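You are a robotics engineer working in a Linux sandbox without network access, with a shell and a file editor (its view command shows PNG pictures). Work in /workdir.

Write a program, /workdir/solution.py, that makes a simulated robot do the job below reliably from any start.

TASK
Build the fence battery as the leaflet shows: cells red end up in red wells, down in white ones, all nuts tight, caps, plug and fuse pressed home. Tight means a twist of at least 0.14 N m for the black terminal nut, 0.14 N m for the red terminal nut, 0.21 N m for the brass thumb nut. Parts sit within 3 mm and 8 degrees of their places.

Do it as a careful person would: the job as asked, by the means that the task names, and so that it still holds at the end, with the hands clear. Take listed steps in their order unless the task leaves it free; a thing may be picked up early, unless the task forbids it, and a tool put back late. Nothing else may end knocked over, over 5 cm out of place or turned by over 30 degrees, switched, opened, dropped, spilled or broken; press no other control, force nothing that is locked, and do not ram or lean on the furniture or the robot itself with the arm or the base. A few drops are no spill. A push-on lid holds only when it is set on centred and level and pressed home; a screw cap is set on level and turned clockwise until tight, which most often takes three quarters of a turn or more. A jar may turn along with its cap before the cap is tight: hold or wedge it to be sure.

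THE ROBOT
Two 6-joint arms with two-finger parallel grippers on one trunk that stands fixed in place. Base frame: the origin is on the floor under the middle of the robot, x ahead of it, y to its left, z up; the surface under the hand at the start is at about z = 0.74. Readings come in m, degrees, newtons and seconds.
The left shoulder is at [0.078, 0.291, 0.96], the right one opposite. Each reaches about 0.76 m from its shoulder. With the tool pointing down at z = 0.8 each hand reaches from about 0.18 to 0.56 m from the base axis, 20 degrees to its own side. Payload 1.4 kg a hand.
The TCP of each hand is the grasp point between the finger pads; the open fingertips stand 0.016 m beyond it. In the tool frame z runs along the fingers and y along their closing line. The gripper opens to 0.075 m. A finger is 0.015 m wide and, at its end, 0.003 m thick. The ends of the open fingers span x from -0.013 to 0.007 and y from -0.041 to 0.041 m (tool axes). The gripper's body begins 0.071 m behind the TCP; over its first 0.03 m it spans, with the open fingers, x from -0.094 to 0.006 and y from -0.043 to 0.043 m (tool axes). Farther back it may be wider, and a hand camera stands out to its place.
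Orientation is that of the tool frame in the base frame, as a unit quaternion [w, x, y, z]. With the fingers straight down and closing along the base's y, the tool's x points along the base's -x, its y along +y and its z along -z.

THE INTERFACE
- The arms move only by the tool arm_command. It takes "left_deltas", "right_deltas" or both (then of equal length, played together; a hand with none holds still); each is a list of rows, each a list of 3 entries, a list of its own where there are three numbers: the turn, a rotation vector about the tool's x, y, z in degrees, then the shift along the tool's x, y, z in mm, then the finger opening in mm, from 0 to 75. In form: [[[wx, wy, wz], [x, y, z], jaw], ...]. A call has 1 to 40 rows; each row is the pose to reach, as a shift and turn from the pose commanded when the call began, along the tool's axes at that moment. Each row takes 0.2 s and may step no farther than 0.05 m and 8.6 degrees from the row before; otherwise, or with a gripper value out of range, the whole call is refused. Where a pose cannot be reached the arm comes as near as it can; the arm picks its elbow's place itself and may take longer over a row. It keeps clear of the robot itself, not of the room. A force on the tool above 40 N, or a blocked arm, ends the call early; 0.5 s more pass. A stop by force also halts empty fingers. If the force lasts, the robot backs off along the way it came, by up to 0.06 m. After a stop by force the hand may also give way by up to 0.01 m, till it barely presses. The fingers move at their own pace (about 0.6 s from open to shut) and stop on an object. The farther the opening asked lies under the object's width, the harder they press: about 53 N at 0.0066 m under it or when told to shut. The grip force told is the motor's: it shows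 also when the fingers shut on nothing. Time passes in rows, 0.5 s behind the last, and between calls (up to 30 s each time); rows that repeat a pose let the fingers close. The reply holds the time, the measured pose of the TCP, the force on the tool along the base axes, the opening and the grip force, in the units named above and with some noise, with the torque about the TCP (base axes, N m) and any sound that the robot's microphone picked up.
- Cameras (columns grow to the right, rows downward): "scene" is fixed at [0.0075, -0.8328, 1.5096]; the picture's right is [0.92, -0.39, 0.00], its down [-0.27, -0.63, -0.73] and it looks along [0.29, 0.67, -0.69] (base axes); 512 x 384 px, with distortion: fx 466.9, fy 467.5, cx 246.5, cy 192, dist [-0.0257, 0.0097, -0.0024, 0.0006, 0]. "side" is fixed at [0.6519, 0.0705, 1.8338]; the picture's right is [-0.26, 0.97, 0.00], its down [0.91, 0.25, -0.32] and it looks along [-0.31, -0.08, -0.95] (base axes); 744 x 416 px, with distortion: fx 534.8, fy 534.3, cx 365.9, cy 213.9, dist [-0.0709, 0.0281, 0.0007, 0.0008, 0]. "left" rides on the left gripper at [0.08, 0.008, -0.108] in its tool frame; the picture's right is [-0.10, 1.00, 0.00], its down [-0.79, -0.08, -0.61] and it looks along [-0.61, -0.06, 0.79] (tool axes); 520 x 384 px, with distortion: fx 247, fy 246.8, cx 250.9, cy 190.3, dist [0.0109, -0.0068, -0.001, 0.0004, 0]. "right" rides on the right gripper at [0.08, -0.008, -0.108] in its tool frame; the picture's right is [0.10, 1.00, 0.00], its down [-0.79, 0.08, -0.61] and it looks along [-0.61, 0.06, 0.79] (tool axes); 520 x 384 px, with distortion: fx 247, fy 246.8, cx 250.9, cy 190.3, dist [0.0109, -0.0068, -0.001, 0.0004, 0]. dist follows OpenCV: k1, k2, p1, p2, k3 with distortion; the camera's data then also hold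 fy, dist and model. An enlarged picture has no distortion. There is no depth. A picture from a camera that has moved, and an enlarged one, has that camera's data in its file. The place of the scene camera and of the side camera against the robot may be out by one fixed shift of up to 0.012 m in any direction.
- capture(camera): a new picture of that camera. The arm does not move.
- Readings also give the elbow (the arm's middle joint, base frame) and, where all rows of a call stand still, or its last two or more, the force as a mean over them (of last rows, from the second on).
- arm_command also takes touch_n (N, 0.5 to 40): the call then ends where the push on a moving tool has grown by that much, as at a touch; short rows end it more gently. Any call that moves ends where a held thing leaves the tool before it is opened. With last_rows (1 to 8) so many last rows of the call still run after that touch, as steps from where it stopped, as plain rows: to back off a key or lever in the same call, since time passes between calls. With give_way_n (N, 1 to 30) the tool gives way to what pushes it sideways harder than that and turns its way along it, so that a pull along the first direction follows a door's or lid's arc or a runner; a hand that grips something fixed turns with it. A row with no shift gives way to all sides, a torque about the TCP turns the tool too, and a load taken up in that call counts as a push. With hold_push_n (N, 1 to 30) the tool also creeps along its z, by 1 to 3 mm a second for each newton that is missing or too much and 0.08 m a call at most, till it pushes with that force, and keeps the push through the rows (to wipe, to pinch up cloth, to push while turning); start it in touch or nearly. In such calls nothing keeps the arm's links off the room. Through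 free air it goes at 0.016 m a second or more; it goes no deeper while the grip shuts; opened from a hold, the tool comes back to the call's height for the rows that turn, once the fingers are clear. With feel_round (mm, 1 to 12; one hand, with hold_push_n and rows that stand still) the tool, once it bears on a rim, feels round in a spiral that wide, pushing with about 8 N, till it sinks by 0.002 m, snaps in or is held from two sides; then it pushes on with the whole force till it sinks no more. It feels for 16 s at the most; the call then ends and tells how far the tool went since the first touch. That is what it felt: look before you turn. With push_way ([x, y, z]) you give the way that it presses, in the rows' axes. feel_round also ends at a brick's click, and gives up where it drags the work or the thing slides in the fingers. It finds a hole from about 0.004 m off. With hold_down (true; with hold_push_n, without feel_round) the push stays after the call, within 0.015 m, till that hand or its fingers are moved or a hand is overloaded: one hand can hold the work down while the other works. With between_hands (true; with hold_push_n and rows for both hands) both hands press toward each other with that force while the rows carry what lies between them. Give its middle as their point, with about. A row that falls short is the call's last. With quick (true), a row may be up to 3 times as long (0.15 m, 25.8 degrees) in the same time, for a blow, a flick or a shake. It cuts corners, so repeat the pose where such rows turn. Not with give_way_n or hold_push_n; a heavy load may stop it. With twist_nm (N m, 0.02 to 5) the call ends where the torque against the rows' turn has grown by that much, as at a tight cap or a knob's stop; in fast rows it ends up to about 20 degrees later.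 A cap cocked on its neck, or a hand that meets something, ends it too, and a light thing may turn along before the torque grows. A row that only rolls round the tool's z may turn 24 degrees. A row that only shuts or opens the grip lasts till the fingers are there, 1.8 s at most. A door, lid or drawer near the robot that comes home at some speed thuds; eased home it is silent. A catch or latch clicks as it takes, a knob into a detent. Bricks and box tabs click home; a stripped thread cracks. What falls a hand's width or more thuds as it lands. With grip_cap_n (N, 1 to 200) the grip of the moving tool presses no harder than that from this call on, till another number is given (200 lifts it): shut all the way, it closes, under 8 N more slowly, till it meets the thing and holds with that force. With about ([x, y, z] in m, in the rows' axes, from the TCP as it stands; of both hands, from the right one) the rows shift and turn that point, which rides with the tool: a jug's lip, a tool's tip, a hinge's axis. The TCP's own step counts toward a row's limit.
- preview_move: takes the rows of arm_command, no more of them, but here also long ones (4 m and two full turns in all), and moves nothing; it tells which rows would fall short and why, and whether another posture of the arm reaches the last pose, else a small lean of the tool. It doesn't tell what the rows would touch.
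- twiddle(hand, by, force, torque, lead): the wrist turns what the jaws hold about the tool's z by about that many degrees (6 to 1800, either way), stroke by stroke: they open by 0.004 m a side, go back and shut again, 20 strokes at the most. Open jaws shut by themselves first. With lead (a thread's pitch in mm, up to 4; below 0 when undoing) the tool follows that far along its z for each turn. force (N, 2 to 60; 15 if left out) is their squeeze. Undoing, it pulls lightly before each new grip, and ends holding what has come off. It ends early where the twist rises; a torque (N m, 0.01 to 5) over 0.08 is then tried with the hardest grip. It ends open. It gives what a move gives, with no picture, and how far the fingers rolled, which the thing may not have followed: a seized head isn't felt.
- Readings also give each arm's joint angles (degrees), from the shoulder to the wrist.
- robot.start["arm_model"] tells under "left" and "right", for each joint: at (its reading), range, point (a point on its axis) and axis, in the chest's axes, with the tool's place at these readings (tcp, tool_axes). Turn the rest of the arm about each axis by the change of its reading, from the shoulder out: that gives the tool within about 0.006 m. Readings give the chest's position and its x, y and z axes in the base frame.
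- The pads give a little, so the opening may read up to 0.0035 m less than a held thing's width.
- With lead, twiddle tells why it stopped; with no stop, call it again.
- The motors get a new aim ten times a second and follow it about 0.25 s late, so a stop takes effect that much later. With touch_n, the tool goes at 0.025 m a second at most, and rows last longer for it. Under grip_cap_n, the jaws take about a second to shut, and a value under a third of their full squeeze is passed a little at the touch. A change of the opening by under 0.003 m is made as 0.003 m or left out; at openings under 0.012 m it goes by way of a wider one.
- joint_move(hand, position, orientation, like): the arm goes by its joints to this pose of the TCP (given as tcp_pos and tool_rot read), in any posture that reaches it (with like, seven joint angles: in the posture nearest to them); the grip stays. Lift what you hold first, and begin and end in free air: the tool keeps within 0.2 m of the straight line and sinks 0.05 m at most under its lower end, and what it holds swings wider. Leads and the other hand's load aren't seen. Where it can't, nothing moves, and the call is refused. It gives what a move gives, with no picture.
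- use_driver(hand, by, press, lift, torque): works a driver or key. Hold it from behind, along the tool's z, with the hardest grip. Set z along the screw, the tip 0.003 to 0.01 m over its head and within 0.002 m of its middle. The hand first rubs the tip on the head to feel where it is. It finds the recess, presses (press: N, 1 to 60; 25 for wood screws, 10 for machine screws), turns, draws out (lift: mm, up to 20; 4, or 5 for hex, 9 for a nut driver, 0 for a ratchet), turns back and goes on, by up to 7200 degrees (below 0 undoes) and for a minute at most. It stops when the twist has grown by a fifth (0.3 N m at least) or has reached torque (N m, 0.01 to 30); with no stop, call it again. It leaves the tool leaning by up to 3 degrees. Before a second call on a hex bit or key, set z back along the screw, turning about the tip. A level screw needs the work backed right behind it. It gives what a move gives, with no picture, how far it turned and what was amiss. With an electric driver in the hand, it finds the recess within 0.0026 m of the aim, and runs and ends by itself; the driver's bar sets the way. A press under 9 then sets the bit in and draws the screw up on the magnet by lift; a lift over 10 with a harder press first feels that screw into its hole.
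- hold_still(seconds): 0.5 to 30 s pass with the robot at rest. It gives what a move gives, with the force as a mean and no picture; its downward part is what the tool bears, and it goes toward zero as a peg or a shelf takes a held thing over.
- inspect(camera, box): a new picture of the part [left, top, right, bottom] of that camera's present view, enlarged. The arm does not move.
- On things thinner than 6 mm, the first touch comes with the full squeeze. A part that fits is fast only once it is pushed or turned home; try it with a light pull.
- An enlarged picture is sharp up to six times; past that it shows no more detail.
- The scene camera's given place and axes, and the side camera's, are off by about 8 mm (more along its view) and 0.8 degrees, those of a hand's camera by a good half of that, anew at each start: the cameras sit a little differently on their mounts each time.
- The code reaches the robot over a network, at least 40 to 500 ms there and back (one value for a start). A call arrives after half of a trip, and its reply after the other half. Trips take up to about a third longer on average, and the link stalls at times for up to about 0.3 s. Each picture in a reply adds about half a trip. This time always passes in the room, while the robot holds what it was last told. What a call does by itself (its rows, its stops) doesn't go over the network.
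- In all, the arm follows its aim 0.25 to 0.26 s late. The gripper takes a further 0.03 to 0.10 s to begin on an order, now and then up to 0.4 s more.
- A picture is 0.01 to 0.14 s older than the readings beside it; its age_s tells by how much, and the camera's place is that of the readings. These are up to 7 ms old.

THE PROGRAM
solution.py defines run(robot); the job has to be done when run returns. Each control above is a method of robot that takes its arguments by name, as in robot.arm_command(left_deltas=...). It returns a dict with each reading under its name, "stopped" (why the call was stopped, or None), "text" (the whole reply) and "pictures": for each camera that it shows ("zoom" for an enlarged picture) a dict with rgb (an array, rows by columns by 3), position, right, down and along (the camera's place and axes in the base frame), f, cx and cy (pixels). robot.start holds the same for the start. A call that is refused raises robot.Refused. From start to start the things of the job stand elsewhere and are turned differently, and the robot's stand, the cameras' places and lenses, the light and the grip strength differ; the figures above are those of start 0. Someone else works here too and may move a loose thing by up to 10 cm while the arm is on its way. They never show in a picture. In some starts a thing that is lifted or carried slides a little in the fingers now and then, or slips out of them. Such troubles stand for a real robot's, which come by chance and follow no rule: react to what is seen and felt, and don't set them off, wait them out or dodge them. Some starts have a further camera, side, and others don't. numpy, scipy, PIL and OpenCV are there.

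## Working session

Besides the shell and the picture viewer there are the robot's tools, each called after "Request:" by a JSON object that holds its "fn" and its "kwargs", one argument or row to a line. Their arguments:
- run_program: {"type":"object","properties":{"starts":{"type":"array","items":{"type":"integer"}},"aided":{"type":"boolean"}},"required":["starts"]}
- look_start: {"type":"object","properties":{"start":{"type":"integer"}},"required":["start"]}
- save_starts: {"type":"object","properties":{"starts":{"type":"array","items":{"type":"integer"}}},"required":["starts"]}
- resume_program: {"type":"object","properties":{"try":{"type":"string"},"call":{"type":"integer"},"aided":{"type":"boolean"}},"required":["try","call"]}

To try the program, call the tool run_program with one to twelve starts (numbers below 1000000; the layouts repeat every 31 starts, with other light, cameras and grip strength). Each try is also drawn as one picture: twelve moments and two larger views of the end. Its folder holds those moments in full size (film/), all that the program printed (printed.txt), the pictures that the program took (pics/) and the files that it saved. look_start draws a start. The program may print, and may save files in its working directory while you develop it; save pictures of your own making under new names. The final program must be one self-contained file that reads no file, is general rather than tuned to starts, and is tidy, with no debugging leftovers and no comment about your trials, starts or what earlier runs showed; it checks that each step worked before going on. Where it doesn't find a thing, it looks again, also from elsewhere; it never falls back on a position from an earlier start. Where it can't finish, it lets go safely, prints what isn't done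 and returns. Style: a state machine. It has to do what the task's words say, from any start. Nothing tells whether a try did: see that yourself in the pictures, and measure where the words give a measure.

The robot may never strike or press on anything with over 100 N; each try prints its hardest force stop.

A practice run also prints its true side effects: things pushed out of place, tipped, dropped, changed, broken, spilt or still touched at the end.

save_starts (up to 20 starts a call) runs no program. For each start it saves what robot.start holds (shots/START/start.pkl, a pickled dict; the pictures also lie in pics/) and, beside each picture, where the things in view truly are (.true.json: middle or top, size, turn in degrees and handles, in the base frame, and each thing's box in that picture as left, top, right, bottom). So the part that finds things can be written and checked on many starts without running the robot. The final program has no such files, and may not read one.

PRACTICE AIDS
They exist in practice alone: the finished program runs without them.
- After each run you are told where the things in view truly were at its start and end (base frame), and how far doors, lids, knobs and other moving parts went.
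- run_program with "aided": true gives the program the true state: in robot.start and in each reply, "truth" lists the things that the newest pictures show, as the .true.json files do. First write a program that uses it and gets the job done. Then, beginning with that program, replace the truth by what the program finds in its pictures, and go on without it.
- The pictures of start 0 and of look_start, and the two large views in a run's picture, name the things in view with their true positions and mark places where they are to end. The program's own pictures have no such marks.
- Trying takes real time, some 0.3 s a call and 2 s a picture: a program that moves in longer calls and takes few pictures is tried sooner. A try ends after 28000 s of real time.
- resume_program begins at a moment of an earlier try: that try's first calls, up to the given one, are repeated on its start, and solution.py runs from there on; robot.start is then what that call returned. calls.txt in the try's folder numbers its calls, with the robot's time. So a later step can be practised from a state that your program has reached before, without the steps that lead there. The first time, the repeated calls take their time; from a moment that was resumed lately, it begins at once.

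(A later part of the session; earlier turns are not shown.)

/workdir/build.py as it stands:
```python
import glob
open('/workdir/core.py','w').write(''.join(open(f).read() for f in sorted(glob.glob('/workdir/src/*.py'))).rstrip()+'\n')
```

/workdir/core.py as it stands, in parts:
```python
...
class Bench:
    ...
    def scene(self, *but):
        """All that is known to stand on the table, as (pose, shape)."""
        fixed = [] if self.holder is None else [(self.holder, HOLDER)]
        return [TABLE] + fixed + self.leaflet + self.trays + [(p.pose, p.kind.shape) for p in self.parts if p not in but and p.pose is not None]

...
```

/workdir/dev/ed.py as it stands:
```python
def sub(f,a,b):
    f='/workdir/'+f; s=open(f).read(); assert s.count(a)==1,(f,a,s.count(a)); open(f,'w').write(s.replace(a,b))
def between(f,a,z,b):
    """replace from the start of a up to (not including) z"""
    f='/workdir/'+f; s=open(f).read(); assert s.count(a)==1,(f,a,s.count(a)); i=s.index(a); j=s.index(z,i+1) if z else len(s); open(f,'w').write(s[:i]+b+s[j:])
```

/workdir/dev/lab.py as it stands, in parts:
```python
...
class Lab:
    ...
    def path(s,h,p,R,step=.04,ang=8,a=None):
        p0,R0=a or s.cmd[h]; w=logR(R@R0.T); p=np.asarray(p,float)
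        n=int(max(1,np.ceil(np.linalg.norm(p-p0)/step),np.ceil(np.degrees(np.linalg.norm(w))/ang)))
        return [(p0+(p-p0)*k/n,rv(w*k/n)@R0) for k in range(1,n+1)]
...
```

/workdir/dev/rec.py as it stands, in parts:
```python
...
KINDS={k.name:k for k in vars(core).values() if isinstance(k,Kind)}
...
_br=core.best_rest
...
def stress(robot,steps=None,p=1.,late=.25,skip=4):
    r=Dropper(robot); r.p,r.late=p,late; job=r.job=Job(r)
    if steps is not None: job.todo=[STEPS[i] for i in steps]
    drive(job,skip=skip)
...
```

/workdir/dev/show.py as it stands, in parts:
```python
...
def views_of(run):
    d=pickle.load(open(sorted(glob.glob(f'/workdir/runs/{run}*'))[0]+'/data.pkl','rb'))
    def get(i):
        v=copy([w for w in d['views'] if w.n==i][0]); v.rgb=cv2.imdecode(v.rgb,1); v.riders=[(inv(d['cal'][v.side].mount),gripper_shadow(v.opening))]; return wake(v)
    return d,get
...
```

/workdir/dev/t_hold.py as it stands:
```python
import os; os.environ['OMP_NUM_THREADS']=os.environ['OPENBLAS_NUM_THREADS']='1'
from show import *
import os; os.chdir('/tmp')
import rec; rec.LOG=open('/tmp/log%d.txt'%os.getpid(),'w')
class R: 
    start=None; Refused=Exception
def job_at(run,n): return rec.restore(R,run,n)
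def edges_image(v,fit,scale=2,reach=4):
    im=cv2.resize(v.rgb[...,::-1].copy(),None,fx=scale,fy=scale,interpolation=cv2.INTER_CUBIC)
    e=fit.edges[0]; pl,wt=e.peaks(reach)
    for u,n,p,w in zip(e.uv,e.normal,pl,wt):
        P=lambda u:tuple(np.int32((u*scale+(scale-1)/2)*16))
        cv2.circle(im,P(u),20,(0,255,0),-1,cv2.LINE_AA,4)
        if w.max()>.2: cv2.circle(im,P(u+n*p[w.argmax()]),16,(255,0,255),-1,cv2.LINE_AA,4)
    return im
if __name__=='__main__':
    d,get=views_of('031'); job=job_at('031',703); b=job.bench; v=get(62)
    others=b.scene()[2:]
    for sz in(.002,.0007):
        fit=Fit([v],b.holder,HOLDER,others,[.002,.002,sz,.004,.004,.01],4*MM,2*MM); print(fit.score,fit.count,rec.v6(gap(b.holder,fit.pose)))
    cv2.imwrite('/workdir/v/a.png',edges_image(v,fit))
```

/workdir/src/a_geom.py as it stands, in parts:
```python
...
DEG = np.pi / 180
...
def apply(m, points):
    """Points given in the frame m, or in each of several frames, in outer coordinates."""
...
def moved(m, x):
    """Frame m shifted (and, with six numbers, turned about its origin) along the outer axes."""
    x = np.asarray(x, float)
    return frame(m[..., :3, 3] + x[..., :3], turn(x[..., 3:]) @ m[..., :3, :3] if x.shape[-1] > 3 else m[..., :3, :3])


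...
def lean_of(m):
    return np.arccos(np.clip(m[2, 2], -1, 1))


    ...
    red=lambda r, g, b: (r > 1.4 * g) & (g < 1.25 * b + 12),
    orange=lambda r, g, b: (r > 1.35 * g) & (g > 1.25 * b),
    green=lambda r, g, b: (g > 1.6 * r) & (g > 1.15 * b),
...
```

```bash
cd /workdir/dev; python3 - <<'E'
from ed import *
sub('src/a_geom.py',"orange=lambda r, g, b: (r > 1.35 * g) & (g > 1.25 * b),","orange=lambda r, g, b: (r > 1.5 * g) & (g > 1.25 * b) & (r > 2.5 * b),")
E
cd ..; python3 build.py; cd dev; cat > t_exam.py <<'E'
"""t_exam.py RUN... : redo each examine from its recorded views, starting from a poor guess"""
from t_hold import *
import time,itertools
rng=np.random.default_rng(0)
for run in sys.argv[1:]:
    d,get=views_of(run); cks=sorted(int(f.split('ck_')[1][:-4]) for f in glob.glob(f'/workdir/runs/{run}/ck_*'))
    groups=[list(g) for k,g in itertools.groupby(d['views'],lambda v:v.tag) if k=='examine']
    if run=='042_start14': groups.append([v for v in d['views'] if v.n in(89,97)])
    for g in groups:
        pose,name,sc=max((x for v in g for x in v.drawn),key=lambda x:x[2]); kind=KINDS[name]; vs=[get(v.n) for v in g[:3]]
        b=job_at(run,cks[len(cks)//2]).bench; m=apply(pose,kind.shape.middle); t=time.process_time()
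        foot=np.r_[m[:2]+rng.normal(0,.004,2),apply(pose,kind.shape.corners)[:,2].min()+rng.normal(0,.003)]
        s,p=rec._br(vs,kind,[moved(r,foot) for r in kind.standing+kind.fallen+kind.propped],b.scene(*b.parts))
        print(run[4:],[v.n for v in vs],name,'old %.2f lean %.0f'%(sc,lean_of(pose)/DEG),'new %.2f lean %.0f'%(s,lean_of(p)/DEG),'axis %.0f'%(np.arccos(min(1,p[:3,2]@pose[:3,2]))/DEG),((apply(p,kind.shape.middle)-m)*1000).round(),'cpu %.0f'%(time.process_time()-t),flush=True)
E
python3 t_exam.py 042_start12 042_start3 041_start2 > /tmp/a.txt 2>&1 & python3 t_exam.py 042_start14 042_start5 041_start14; wait; cat /tmp/a.txt; python3 t_lost.py 042_start12 | grep fuse
```

```text
start14 [194, 195, 196] fuse old 0.62 lean 117 new 0.63 lean 117 axis 0 [-2. -2.  4.] cpu 10
start14 [204, 205, 206] fuse old 0.61 lean 115 new 0.60 lean 117 axis 2 [-0.  0.  2.] cpu 9
start14 [89, 97] brass thumb nut old 0.29 lean 0 new 0.75 lean 18 axis 18 [ 1. -0. -1.] cpu 4
start5 [221, 222, 223] white cap old 0.59 lean 89 new 0.55 lean 90 axis 1 [0. 1. 1.] cpu 3
start5 [228, 229, 230] white cap old 0.72 lean 88 new 0.60 lean 88 axis 0 [ 0.  0. -0.] cpu 3
start14 [74, 75] cell, red end up old 0.70 lean 104 new 0.49 lean 104 axis 1 [ 0. -3. -1.] cpu 7
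start14 [79] cell, red end up old 0.73 lean 105 new 0.62 lean 105 axis 0 [-0.  0.  0.] cpu 4
start14 [121] cell, red end up old 0.72 lean 106 new 0.64 lean 105 axis 0 [ 0.  0. -0.] cpu 4
start14 [125] cell, red end up old 0.73 lean 106 new 0.70 lean 105 axis 0 [ 0.  0. -1.] cpu 4
start14 [153] cell, red end down old 0.74 lean 91 new 0.73 lean 91 axis 0 [-0.  0.  0.] cpu 4
start14 [171, 172, 173] cell, red end down old 0.82 lean 91 new 0.75 lean 90 axis 0 [-0.  0.  0.] cpu 13
start14 [197] cell, red end down old 0.82 lean 102 new 0.77 lean 101 axis 0 [ 0.  0. -1.] cpu 3
start14 [215, 216] cell, red end down old 0.74 lean 91 new 0.61 lean 90 axis 1 [ 0. -0. -1.] cpu 9
start14 [221] cell, red end down old 0.77 lean 91 new 0.74 lean 91 axis 0 [ 0. -0. -0.] cpu 4
start14 [249] cell, red end down old 0.71 lean 91 new 0.67 lean 93 axis 2 [ 3.  0. -6.] cpu 4
start12 [260, 261, 262] fuse old 0.35 lean 90 new 0.19 lean 90 axis 114 [13. 15.  5.] cpu 10
start12 [362, 363, 364] plug old 0.69 lean 90 new 0.63 lean 90 axis 0 [-0. -0. -0.] cpu 10
start3 [168, 169, 170] red terminal nut old 0.65 lean 91 new 0.53 lean 91 axis 0 [-0.  0.  1.] cpu 5
start3 [175, 176, 177] red terminal nut old 0.74 lean 90 new 0.56 lean 88 axis 2 [0. 2. 0.] cpu 5
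start3 [219, 220, 221] fuse old 0.61 lean 89 new 0.59 lean 87 axis 2 [ 0. -1. -1.] cpu 8
start2 [61] cell, red end up old 0.75 lean 90 new 0.73 lean 90 axis 0 [-0.  0.  0.] cpu 5
start2 [89, 90, 91] cell, red end up old 0.62 lean 86 new 0.58 lean 90 axis 4 [-3.  3.  4.] cpu 12
start2 [95, 96] cell, red end up old 0.72 lean 91 new 0.57 lean 90 axis 0 [-0.  1.  0.] cpu 7
start2 [101] cell, red end up old 0.73 lean 91 new 0.72 lean 91 axis 0 [ 0.  0. -0.] cpu 4
start2 [129, 130, 131] cell, red end up old 0.66 lean 91 new 0.58 lean 89 axis 3 [ 6. -3. -0.] cpu 12
start2 [136] cell, red end up old 0.73 lean 91 new 0.70 lean 90 axis 0 [ 0.  0. -0.] cpu 4
start2 [187, 188, 189] cell, red end down old 0.65 lean 73 new 0.75 lean 103 axis 176 [ 8. -6.  1.] cpu 12
start2 [396] cell, red end down old 0.71 lean 104 new 0.64 lean 105 axis 1 [ 2. -0. -3.] cpu 4
start2 [424, 425] cell, red end down old 0.70 lean 100 new 0.64 lean 102 axis 2 [ 1.  1. -2.] cpu 8
start2 [453] cell, red end down old 0.73 lean 89 new 0.67 lean 88 axis 1 [ 0.  0. -0.] cpu 4
start12 189 fuse old 0.40 0.32 new 0.33 0.24 0.22 ([-5, 101, 7], 101) cpu 18
```

```bash
cd /workdir; cat > solution.py <<'E'
import sys; sys.path[:0]=['/workdir/dev']
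from rec import *
def run(robot):
    stress(robot,[17,18],late=0,skip=5)
E
```

```text
(no output)
```

Request:
{"fn": "run_program", "kwargs": {
  "starts": [12,14,3,5,7,10],
  "aided": true
}}

```text
start 12: the program ran to its end; ended at 473 s after 267 calls; force stops 0; side effects: none; picture: runs/043_start12/film.png
truly, at the start (base frame, m): cell holder middle [0.437, -0.09, 0.806], turned -93.0 degrees; lithium cell middle [0.588, 0.118, 0.784], turned -90.0 degrees; lithium cell middle [0.523, 0.118, 0.784], turned 90.0 degrees; lithium cell middle [0.588, 0.18, 0.784], turned -90.0 degrees; lithium cell middle [0.523, 0.18, 0.784], turned 90.0 degrees; lithium cell middle [0.588, 0.242, 0.784], turned -90.0 degrees; lithium cell middle [0.523, 0.242, 0.784], turned 90.0 degrees; lithium cell middle [0.588, 0.304, 0.784], turned -90.0 degrees; lithium cell middle [0.523, 0.304, 0.784], turned 90.0 degrees; copper link plate middle [0.502, -0.328, 0.757], turned -92.0 degrees; copper link plate middle [0.497, -0.448, 0.757], turned -92.0 degrees; clear terminal guard middle [0.595, -0.392, 0.769], turned -92.0 degrees; black terminal nut middle [0.438, 0.304, 0.759], turned -90.0 degrees; red terminal nut middle [0.438, 0.242, 0.759], turned -90.0 degrees; brass thumb nut middle [0.393, -0.29, 0.756], turned 103.0 degrees; white stud cap middle [0.424, -0.429, 0.758], turned 87.0 degrees
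truly, at the end (base frame, m): cell holder middle [0.437, -0.09, 0.806], turned -93.0 degrees; lithium cell middle [0.588, 0.118, 0.784], turned -90.0 degrees; lithium cell middle [0.523, 0.118, 0.784], turned 90.0 degrees; lithium cell middle [0.588, 0.18, 0.784], turned -90.0 degrees; lithium cell middle [0.523, 0.18, 0.784], turned 90.0 degrees; lithium cell middle [0.588, 0.242, 0.784], turned -90.0 degrees; lithium cell middle [0.523, 0.242, 0.784], turned 90.0 degrees; lithium cell middle [0.588, 0.304, 0.784], turned -90.0 degrees; lithium cell middle [0.523, 0.304, 0.784], turned 90.0 degrees; copper link plate middle [0.502, -0.328, 0.757], turned -92.0 degrees; copper link plate middle [0.497, -0.448, 0.757], turned -92.0 degrees; clear terminal guard middle [0.595, -0.392, 0.769], turned -92.0 degrees; black terminal nut middle [0.438, 0.304, 0.759], turned -90.0 degrees; red terminal nut middle [0.438, 0.242, 0.759], turned -90.0 degrees; brass thumb nut middle [0.393, -0.29, 0.756], turned 103.0 degrees; white stud cap middle [0.424, -0.429, 0.758], turned 87.0 degrees
Trouble: the left arm was stopped on its way
Trouble: the right arm was stopped on its way

start 14: the program ran to its end; ended at 472 s after 276 calls; force stops 0; side effects: none; picture: runs/043_start14/film.png
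truly, at the start (base frame, m): cell holder middle [0.444, -0.08, 0.806], turned -91.0 degrees; lithium cell middle [0.563, 0.122, 0.784], turned -90.0 degrees; lithium cell middle [0.498, 0.121, 0.784], turned 90.0 degrees; lithium cell middle [0.562, 0.184, 0.784], turned -90.0 degrees; lithium cell middle [0.497, 0.183, 0.784], turned 90.0 degrees; lithium cell middle [0.562, 0.246, 0.784], turned -90.0 degrees; lithium cell middle [0.497, 0.245, 0.784], turned 90.0 degrees; lithium cell middle [0.561, 0.308, 0.784], turned -90.0 degrees; lithium cell middle [0.496, 0.307, 0.784], turned 90.0 degrees; copper link plate middle [0.443, -0.32, 0.757], turned -90.0 degrees; copper link plate middle [0.443, -0.44, 0.757], turned -90.0 degrees; clear terminal guard middle [0.538, -0.38, 0.769], turned -90.0 degrees; black terminal nut middle [0.411, 0.307, 0.759], turned -90.0 degrees; red terminal nut middle [0.412, 0.245, 0.759], turned -90.0 degrees; brass thumb nut middle [0.363, -0.284, 0.756], turned -90.0 degrees; white stud cap middle [0.381, -0.389, 0.758], turned -150.0 degrees
truly, at the end (base frame, m): cell holder middle [0.444, -0.08, 0.806], turned -91.0 degrees; lithium cell middle [0.563, 0.122, 0.784], turned -90.0 degrees; lithium cell middle [0.498, 0.121, 0.784], turned 90.0 degrees; lithium cell middle [0.562, 0.184, 0.784], turned -90.0 degrees; lithium cell middle [0.497, 0.183, 0.784], turned 90.0 degrees; lithium cell middle [0.562, 0.246, 0.784], turned -90.0 degrees; lithium cell middle [0.497, 0.245, 0.784], turned 90.0 degrees; lithium cell middle [0.561, 0.308, 0.784], turned -90.0 degrees; lithium cell middle [0.496, 0.307, 0.784], turned 90.0 degrees; copper link plate middle [0.443, -0.32, 0.757], turned -90.0 degrees; copper link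 plate middle [0.443, -0.44, 0.757], turned -90.0 degrees; clear terminal guard middle [0.538, -0.38, 0.769], turned -90.0 degrees; black terminal nut middle [0.411, 0.307, 0.759], turned -90.0 degrees; red terminal nut middle [0.412, 0.245, 0.759], turned -90.0 degrees; brass thumb nut middle [0.363, -0.284, 0.756], turned -90.0 degrees; white stud cap middle [0.381, -0.389, 0.758], turned -150.0 degrees
Trouble: the left arm was stopped on its way
Trouble: the left arm was stopped on its way

start 3: the program ran to its end; ended at 710 s after 312 calls; force stops 0; side effects: none; picture: runs/043_start3/film.png
truly, at the start (base frame, m): cell holder middle [0.499, -0.034, 0.806], turned -91.0 degrees; lithium cell middle [0.646, 0.172, 0.784], turned -91.0 degrees; lithium cell middle [0.581, 0.173, 0.784], turned 89.0 degrees; lithium cell middle [0.647, 0.234, 0.784], turned -91.0 degrees; lithium cell middle [0.582, 0.235, 0.784], turned 89.0 degrees; lithium cell middle [0.649, 0.295, 0.784], turned -91.0 degrees; lithium cell middle [0.584, 0.297, 0.784], turned 89.0 degrees; lithium cell middle [0.65, 0.357, 0.784], turned -91.0 degrees; lithium cell middle [0.585, 0.359, 0.784], turned 89.0 degrees; copper link plate middle [0.543, -0.27, 0.757], turned -90.0 degrees; copper link plate middle [0.543, -0.39, 0.757], turned -90.0 degrees; clear terminal guard middle [0.638, -0.33, 0.769], turned -90.0 degrees; black terminal nut middle [0.469, 0.37, 0.759], turned -123.0 degrees; red terminal nut middle [0.499, 0.299, 0.759], turned -91.0 degrees; brass thumb nut middle [0.463, -0.234, 0.756], turned -90.0 degrees; white stud cap middle [0.464, -0.393, 0.758], turned 75.0 degrees
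truly, at the end (base frame, m): cell holder middle [0.499, -0.034, 0.806], turned -91.0 degrees; lithium cell middle [0.646, 0.172, 0.784], turned -91.0 degrees; lithium cell middle [0.581, 0.173, 0.784], turned 89.0 degrees; lithium cell middle [0.648, 0.234, 0.784], turned -91.0 degrees; lithium cell middle [0.583, 0.235, 0.784], turned 89.0 degrees; lithium cell middle [0.649, 0.296, 0.784], turned -91.0 degrees; lithium cell middle [0.584, 0.297, 0.784], turned 89.0 degrees; lithium cell middle [0.65, 0.358, 0.784], turned -91.0 degrees; lithium cell middle [0.585, 0.359, 0.784], turned 89.0 degrees; copper link plate middle [0.543, -0.27, 0.757], turned -90.0 degrees; copper link plate middle [0.543, -0.39, 0.757], turned -90.0 degrees; clear terminal guard middle [0.638, -0.33, 0.769], turned -90.0 degrees; black terminal nut middle [0.469, 0.37, 0.759], turned -123.0 degrees; red terminal nut middle [0.499, 0.299, 0.759], turned -91.0 degrees; brass thumb nut middle [0.463, -0.234, 0.756], turned -90.0 degrees; white stud cap middle [0.464, -0.393, 0.758], turned 75.0 degrees
Trouble: the left arm was stopped on its way
Trouble: the left arm was stopped on its way

start 5: the program ran to its end; ended at 2052 s after 836 calls; force stops 0; side effects: pack fuse is still touched; picture: runs/043_start5/film.png
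truly, at the start (base frame, m): cell holder middle [0.32, -0.181, 0.806], turned -81.0 degrees; lithium cell middle [0.493, 0.024, 0.784], turned -90.0 degrees; lithium cell middle [0.428, 0.024, 0.784], turned 90.0 degrees; lithium cell middle [0.493, 0.086, 0.784], turned -90.0 degrees; lithium cell middle [0.428, 0.086, 0.784], turned 90.0 degrees; lithium cell middle [0.493, 0.148, 0.784], turned -90.0 degrees; lithium cell middle [0.428, 0.148, 0.784], turned 90.0 degrees; lithium cell middle [0.493, 0.21, 0.784], turned -90.0 degrees; lithium cell middle [0.428, 0.21, 0.784], turned 90.0 degrees; copper link plate middle [0.393, -0.42, 0.757], turned -90.0 degrees; copper link plate middle [0.393, -0.54, 0.757], turned -90.0 degrees; clear terminal guard middle [0.488, -0.48, 0.769], turned -90.0 degrees; black terminal nut middle [0.343, 0.21, 0.759], turned -90.0 degrees; red terminal nut middle [0.343, 0.148, 0.759], turned -90.0 degrees; brass thumb nut middle [0.284, -0.39, 0.756], turned 13.0 degrees; white stud cap middle [0.275, -0.568, 0.758], turned -116.0 degrees
truly, at the end (base frame, m): cell holder middle [0.32, -0.181, 0.806], turned -81.0 degrees; lithium cell middle [0.493, 0.024, 0.784], turned -90.0 degrees; lithium cell middle [0.428, 0.024, 0.784], turned 90.0 degrees; lithium cell middle [0.493, 0.086, 0.784], turned -90.0 degrees; lithium cell middle [0.428, 0.086, 0.784], turned 90.0 degrees; lithium cell middle [0.493, 0.148, 0.784], turned -90.0 degrees; lithium cell middle [0.428, 0.148, 0.784], turned 90.0 degrees; lithium cell middle [0.493, 0.21, 0.784], turned -90.0 degrees; lithium cell middle [0.428, 0.21, 0.784], turned 90.0 degrees; copper link plate middle [0.393, -0.42, 0.757], turned -90.0 degrees; copper link plate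 middle [0.393, -0.54, 0.757], turned -90.0 degrees; clear terminal guard middle [0.488, -0.48, 0.769], turned -90.0 degrees; black terminal nut middle [0.343, 0.21, 0.759], turned -90.0 degrees; red terminal nut middle [0.343, 0.148, 0.759], turned -90.0 degrees; brass thumb nut middle [0.284, -0.39, 0.756], turned 13.0 degrees; white stud cap middle [0.275, -0.568, 0.758], turned -116.0 degrees
Trouble: the right arm was stopped on its way
Trouble: the fuse is not where it was seen
Trouble: a fuse was not found
Trouble: a fuse was not found
Trouble: no arm can take the fuse where it lies
Not done: fuse; plug
Trouble: the right arm was stopped on its way

start 7: the program ran to its end; ended at 749 s after 328 calls; force stops 0; side effects: none; picture: runs/043_start7/film.png
truly, at the start (base frame, m): cell holder middle [0.48, -0.177, 0.806], turned -88.0 degrees; lithium cell middle [0.595, 0.025, 0.784], turned -89.0 degrees; lithium cell middle [0.53, 0.024, 0.784], turned 91.0 degrees; lithium cell middle [0.594, 0.087, 0.784], turned -89.0 degrees; lithium cell middle [0.529, 0.086, 0.784], turned 91.0 degrees; lithium cell middle [0.594, 0.149, 0.784], turned -89.0 degrees; lithium cell middle [0.529, 0.148, 0.784], turned 91.0 degrees; lithium cell middle [0.593, 0.211, 0.784], turned -89.0 degrees; lithium cell middle [0.528, 0.21, 0.784], turned 91.0 degrees; copper link plate middle [0.493, -0.42, 0.757], turned -90.0 degrees; copper link plate middle [0.493, -0.54, 0.757], turned -90.0 degrees; clear terminal guard middle [0.588, -0.48, 0.769], turned -90.0 degrees; black terminal nut middle [0.402, 0.239, 0.759], turned 5.0 degrees; red terminal nut middle [0.444, 0.148, 0.759], turned -89.0 degrees; brass thumb nut middle [0.413, -0.384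, 0.756], turned -90.0 degrees; white stud cap middle [0.374, -0.527, 0.758], turned -44.0 degrees
truly, at the end (base frame, m): cell holder middle [0.48, -0.177, 0.806], turned -88.0 degrees; lithium cell middle [0.595, 0.025, 0.784], turned -89.0 degrees; lithium cell middle [0.53, 0.025, 0.784], turned 91.0 degrees; lithium cell middle [0.594, 0.087, 0.784], turned -89.0 degrees; lithium cell middle [0.529, 0.087, 0.784], turned 91.0 degrees; lithium cell middle [0.594, 0.149, 0.784], turned -89.0 degrees; lithium cell middle [0.529, 0.149, 0.784], turned 91.0 degrees; lithium cell middle [0.593, 0.211, 0.784], turned -89.0 degrees; lithium cell middle [0.528, 0.211, 0.784], turned 91.0 degrees; copper link plate middle [0.493, -0.42, 0.757], turned -90.0 degrees; copper link plate middle [0.493, -0.54, 0.757], turned -90.0 degrees; clear terminal guard middle [0.588, -0.48, 0.769], turned -90.0 degrees; black terminal nut middle [0.402, 0.239, 0.759], turned 5.0 degrees; red terminal nut middle [0.444, 0.148, 0.759], turned -89.0 degrees; brass thumb nut middle [0.413, -0.384, 0.756], turned -90.0 degrees; white stud cap middle [0.374, -0.527, 0.758], turned -44.0 degrees
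Trouble: the right arm was stopped on its way
Trouble: the fuse is not where it was seen
Not done: fuse; plug

start 10: the program ran to its end; ended at 887 s after 462 calls; force stops 0; side effects: none; picture: runs/043_start10/film.png
truly, at the start (base frame, m): cell holder middle [0.382, -0.221, 0.806], turned -87.0 degrees; lithium cell middle [0.551, -0.027, 0.784], turned -90.0 degrees; lithium cell middle [0.486, -0.027, 0.784], turned 90.0 degrees; lithium cell middle [0.551, 0.035, 0.784], turned -90.0 degrees; lithium cell middle [0.486, 0.035, 0.784], turned 90.0 degrees; lithium cell middle [0.55, 0.097, 0.784], turned -90.0 degrees; lithium cell middle [0.485, 0.097, 0.784], turned 90.0 degrees; lithium cell middle [0.55, 0.159, 0.784], turned -90.0 degrees; lithium cell middle [0.485, 0.159, 0.784], turned 90.0 degrees; copper link plate middle [0.442, -0.475, 0.757], turned -92.0 degrees; copper link plate middle [0.439, -0.595, 0.757], turned -92.0 degrees; clear terminal guard middle [0.536, -0.537, 0.769], turned -92.0 degrees; black terminal nut middle [0.31, 0.177, 0.759], turned -135.0 degrees; red terminal nut middle [0.4, 0.097, 0.759], turned -90.0 degrees; brass thumb nut middle [0.363, -0.436, 0.756], turned -92.0 degrees; white stud cap middle [0.342, -0.535, 0.758], turned -12.0 degrees
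truly, at the end (base frame, m): cell holder middle [0.382, -0.221, 0.806], turned -87.0 degrees; lithium cell middle [0.551, -0.027, 0.784], turned -90.0 degrees; lithium cell middle [0.486, -0.027, 0.784], turned 90.0 degrees; lithium cell middle [0.551, 0.035, 0.784], turned -90.0 degrees; lithium cell middle [0.486, 0.035, 0.784], turned 90.0 degrees; lithium cell middle [0.55, 0.097, 0.784], turned -90.0 degrees; lithium cell middle [0.485, 0.097, 0.784], turned 90.0 degrees; lithium cell middle [0.55, 0.159, 0.784], turned -90.0 degrees; lithium cell middle [0.485, 0.159, 0.784], turned 90.0 degrees; copper link plate middle [0.442, -0.475, 0.757], turned -92.0 degrees; copper link plate middle [0.439, -0.595, 0.757], turned -92.0 degrees; clear terminal guard middle [0.536, -0.537, 0.769], turned -92.0 degrees; black terminal nut middle [0.31, 0.177, 0.759], turned -135.0 degrees; red terminal nut middle [0.4, 0.097, 0.759], turned -90.0 degrees; brass thumb nut middle [0.363, -0.436, 0.756], turned -92.0 degrees; white stud cap middle [0.342, -0.535, 0.758], turned -12.0 degrees
Trouble: the right arm was stopped on its way
Trouble: the fuse could not be pressed home
Trouble: the fuse does not sit in its place
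Trouble: the fuse could not be pressed home
Trouble: the fuse could not be pressed home
Not done: fuse; plug
Trouble: the right arm was stopped on its way
```

```bash
cd /workdir; ls; ls runs | tail -12; wc -l src/*.py; cat solution.py; cat dev/sum.sh
```

```text
__pycache__
bak
build.py
core.py
dev
pics
runs
sheet.py
sheet2.py
shots
showtruth.py
solution.py
src
start0
v
041_start14
041_start2
042_start12
042_start14
042_start3
042_start5
043_start10
043_start12
043_start14
043_start3
043_start5
043_start7
   295 src/a_geom.py
   165 src/b_models.py
   203 src/c_vision.py
   363 src/d_arm.py
   136 src/e_find.py
   329 src/g_bench.py
   211 src/h_plan.py
   309 src/i_work.py
   208 src/j_job.py
  2219 total
import sys; sys.path[:0]=['/workdir/dev']
from rec import *
def run(robot):
    stress(robot,[17,18],late=0,skip=5)
#!/bin/bash
# compact story of a run
for r in "$@"; do echo "#### $r"; grep -E "DROP|RECOVERED|TROUBLE|SKIPPED|  plan.* via|EXAMINED|held thing left|Traceback" /workdir/runs/$r/log.txt | grep -v "stopped on its way" | sed -e 's/array//g; s/cell, red end/c/; s/  */ /g; s/ open [0-9]* rel [0-9]*//; s/sweep 0 //; s/lithium cell//; s/ open 0.0//; s/; the commanded pose.*//; s/\[(.[a-z]* joints allow[^)]*)//' | cut -c1-110 | head -${N:-45}; done
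```

```bash
cd /workdir; cat src/j_job.py
```

```text
# ---------------------------------------------------------------- the job

class Job:
    """The state machine: each state is a method that returns the next state."""

    PATIENCE = 10

    def __init__(self, robot):
        self.bench, self.todo, self.troubles, self.detours = Bench(robot), list(STEPS), 0, 0
        self.bench.parts = [Part(step.kind) for step in STEPS]
        self.refused, self.carry, self.part, self.state = robot.Refused, None, None, self.prepare

    def run(self):
        while self.state:
            try:
                self.state = self.state()
            except (Trouble, self.refused) as trouble:
                self.state = self.troubled(trouble)

    def troubled(self, trouble):
        print('Trouble:', trouble)
        self.troubles += 1
        if self.carry:
            self.carry.arm.shunned.append(self.carry.arm.tool())
        return self.recover if self.troubles < self.PATIENCE else self.give_up

    def entered(self):
        """Whether the part rests in the mouth over its seat."""
        return self.todo[0].entered(gap(self.bench.holder @ self.todo[0].seat, level(self.part.pose[:3, 3]))) and lean_of(self.part.pose) < 20 * DEG

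    def prepare(self):
        """Learn how the cameras sit, and find the holder."""
        bench = self.bench
        for arm in bench.arms:
            bench.take_turn(arm)
            bench.check_fingers(arm)
            arm.set_jaw(75, 1)
        bench.find_holder()
        return self.survey

    def survey(self):
        """Calibrate the next arm on the holder, and find its tray and the parts there."""
        bench = self.bench
        arm, kinds = (bench.left, LEFT_KINDS) if bench.trays else (bench.right, RIGHT_KINDS)
        bench.take_turn(arm)
        views = bench.calibrate(arm)
        if not bench.leaflet:
            bench.find_leaflet(views)
        tiles = bench.find_tray(arm)
        bench.locate(tiles, kinds, .6)
        bench.locate(tiles + views, kinds)
        return self.choose

    def choose(self):
        bench, self.carry = self.bench, None
        if len(bench.trays) < 2:
            return self.prepare if bench.holder is None else self.survey
        if not self.todo:
            return self.finish
        step = self.todo[0]
        if self.part is None:
            seat = (bench.holder @ step.seat)[:3, 3]
            loose = [p for p in bench.parts if p.kind is step.kind and not p.fitted]
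            self.part = min(loose, key=lambda p: np.inf if p.pose is None else norm(p.pose[:3, 3] - seat))
        if self.part.pose is None:
            return self.search
        return self.screw if step.twist and self.entered() else self.approach

    def search(self):
        self.bench.look_in_seat(self.part, self.todo[0])
        if self.part.pose is None:
            self.bench.look_for(self.part)
        return self.choose

    def approach(self):
        """Reach for the part, or first for a neighbour that hems it in."""
        bench, part, step = self.bench, self.part, self.todo[0]
        if askew(part.pose) and not bench.examine(part):
            raise Trouble(f'the {part.kind.name} does not lie where it was seen')
        move = plan_fitting(bench, part, step, self.entered())
        if move.cost > 6 and not self.entered():
            part, move = plan_clearing(bench, part, step, move.cost) or (part, move)
        if part is not self.part and part.kind is step.kind:
            self.part = part
            return self.choose
        if move.cost == np.inf:
            bench.lose(part)
            raise Trouble(f'no arm can take the {part.kind.name} where it lies')
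        self.carry = Carry(bench, part, step, move)
        return self.grasp if self.carry.approach() else self.choose

    def grasp(self):
        carry = self.carry
        carry.straddle()
        entered = self.entered()
        carry.shut()
        if entered and carry.move.final:
            return self.seat
        carry.lift()
        carry.measure()
        return self.onward

    def onward(self):
        move = self.carry.move
        self.detours += not move.final
        return self.insert if move.final else self.give_up if self.detours > self.PATIENCE else self.straighten if move.swing else self.set_down

    def set_down(self):
        self.carry.set_down()
        return self.choose

    def straighten(self):
        self.carry.straighten()
        self.carry.go_on(True)
        return self.onward

    def insert(self):
        self.carry.bring(self.todo[0].mouth + .022)
        self.carry.aim()
        self.carry.enter()
        return self.seat

    def seat(self):
        carry, step = self.carry, self.todo[0]
        for attempt in range(5):
            carry.slide(attempt * 1.5 * DEG)
            if step.twist or step.push or carry.aim()[2] < 2 * MM:
                return self.press if step.push else self.release
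        raise Trouble(f'the {step.kind.name} did not go home')

    def press(self):
        carry, step = self.carry, self.todo[0]
        for attempt in range(1, 4):
            if not step.entered(carry.aim()):
                break
            carry.press(step.push + attempt)
            if (carry.aim()[2] < 2 * MM or attempt == 3) and carry.is_fast():
                return self.release
            carry.slide(attempt * 2 * DEG)
        raise Trouble(f'the {step.kind.name} could not be pressed home')

    def release(self):
        self.carry.let_go(self.carry.move.release_to)
        self.carry.withdraw()
        return self.screw if self.todo[0].twist else self.check

    def screw(self):
        self.carry = Screwing(self.bench, self.part, self.todo[0])
        self.carry.approach()
        self.carry.straddle()
        return self.run_down

    def run_down(self):
        self.carry.line_up()
        if self.carry.stalled():
            raise Trouble(f'the {self.part.kind.name} does not go down its thread')
        return self.tighten if self.carry.stroke() else self.run_down

    def tighten(self):
        self.carry.line_up()
        if not self.carry.tighten():
            return self.run_down
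        self.carry.withdraw()
        return self.check

    def check(self):
        if not self.todo[0].home(self.carry.resting()):
            raise Trouble(f'the {self.part.kind.name} does not sit in its place')
        self.part.pose, self.part.fitted = self.bench.holder @ self.carry.seat, True
        self.todo.pop(0)
        self.part, self.troubles, self.detours, self.bench.left.shunned, self.bench.right.shunned = None, 0, 0, [], []
        return self.choose

    def recover(self):
        """Get the hand clear, and go on from what is known. A fuse cannot stand, so it is not put aside."""
        bench, carry = self.bench, self.carry
        bench.left.adrift = bench.right.adrift = True
        if not (carry and carry.back_off()):
            self.carry = None
        if bench.holder_lost:
            bench.find_holder_again()
        if not self.carry:
            return self.choose
        carry.go_on(carry.part is self.part and (self.troubles % 3 or carry.kind is FUSE))
        return self.onward

    def give_up(self):
        """Let go as gently as can be, and tell what is left."""
        if self.carry:
            with suppress(Trouble, self.refused):
                if self.carry.back_off():
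                    self.carry.go_on(False)
                    self.carry.set_down()
            with suppress(self.refused):
                self.carry.arm.set_jaw(self.carry.move.open_to)
        print('Not done:', '; '.join(step.kind.name for step in self.todo))
        return self.finish

    def finish(self):
        for arm in self.bench.arms:
            with suppress(Trouble, self.refused):
                self.bench.park(arm)
        return None


def run(robot):
    Job(robot).run()
```

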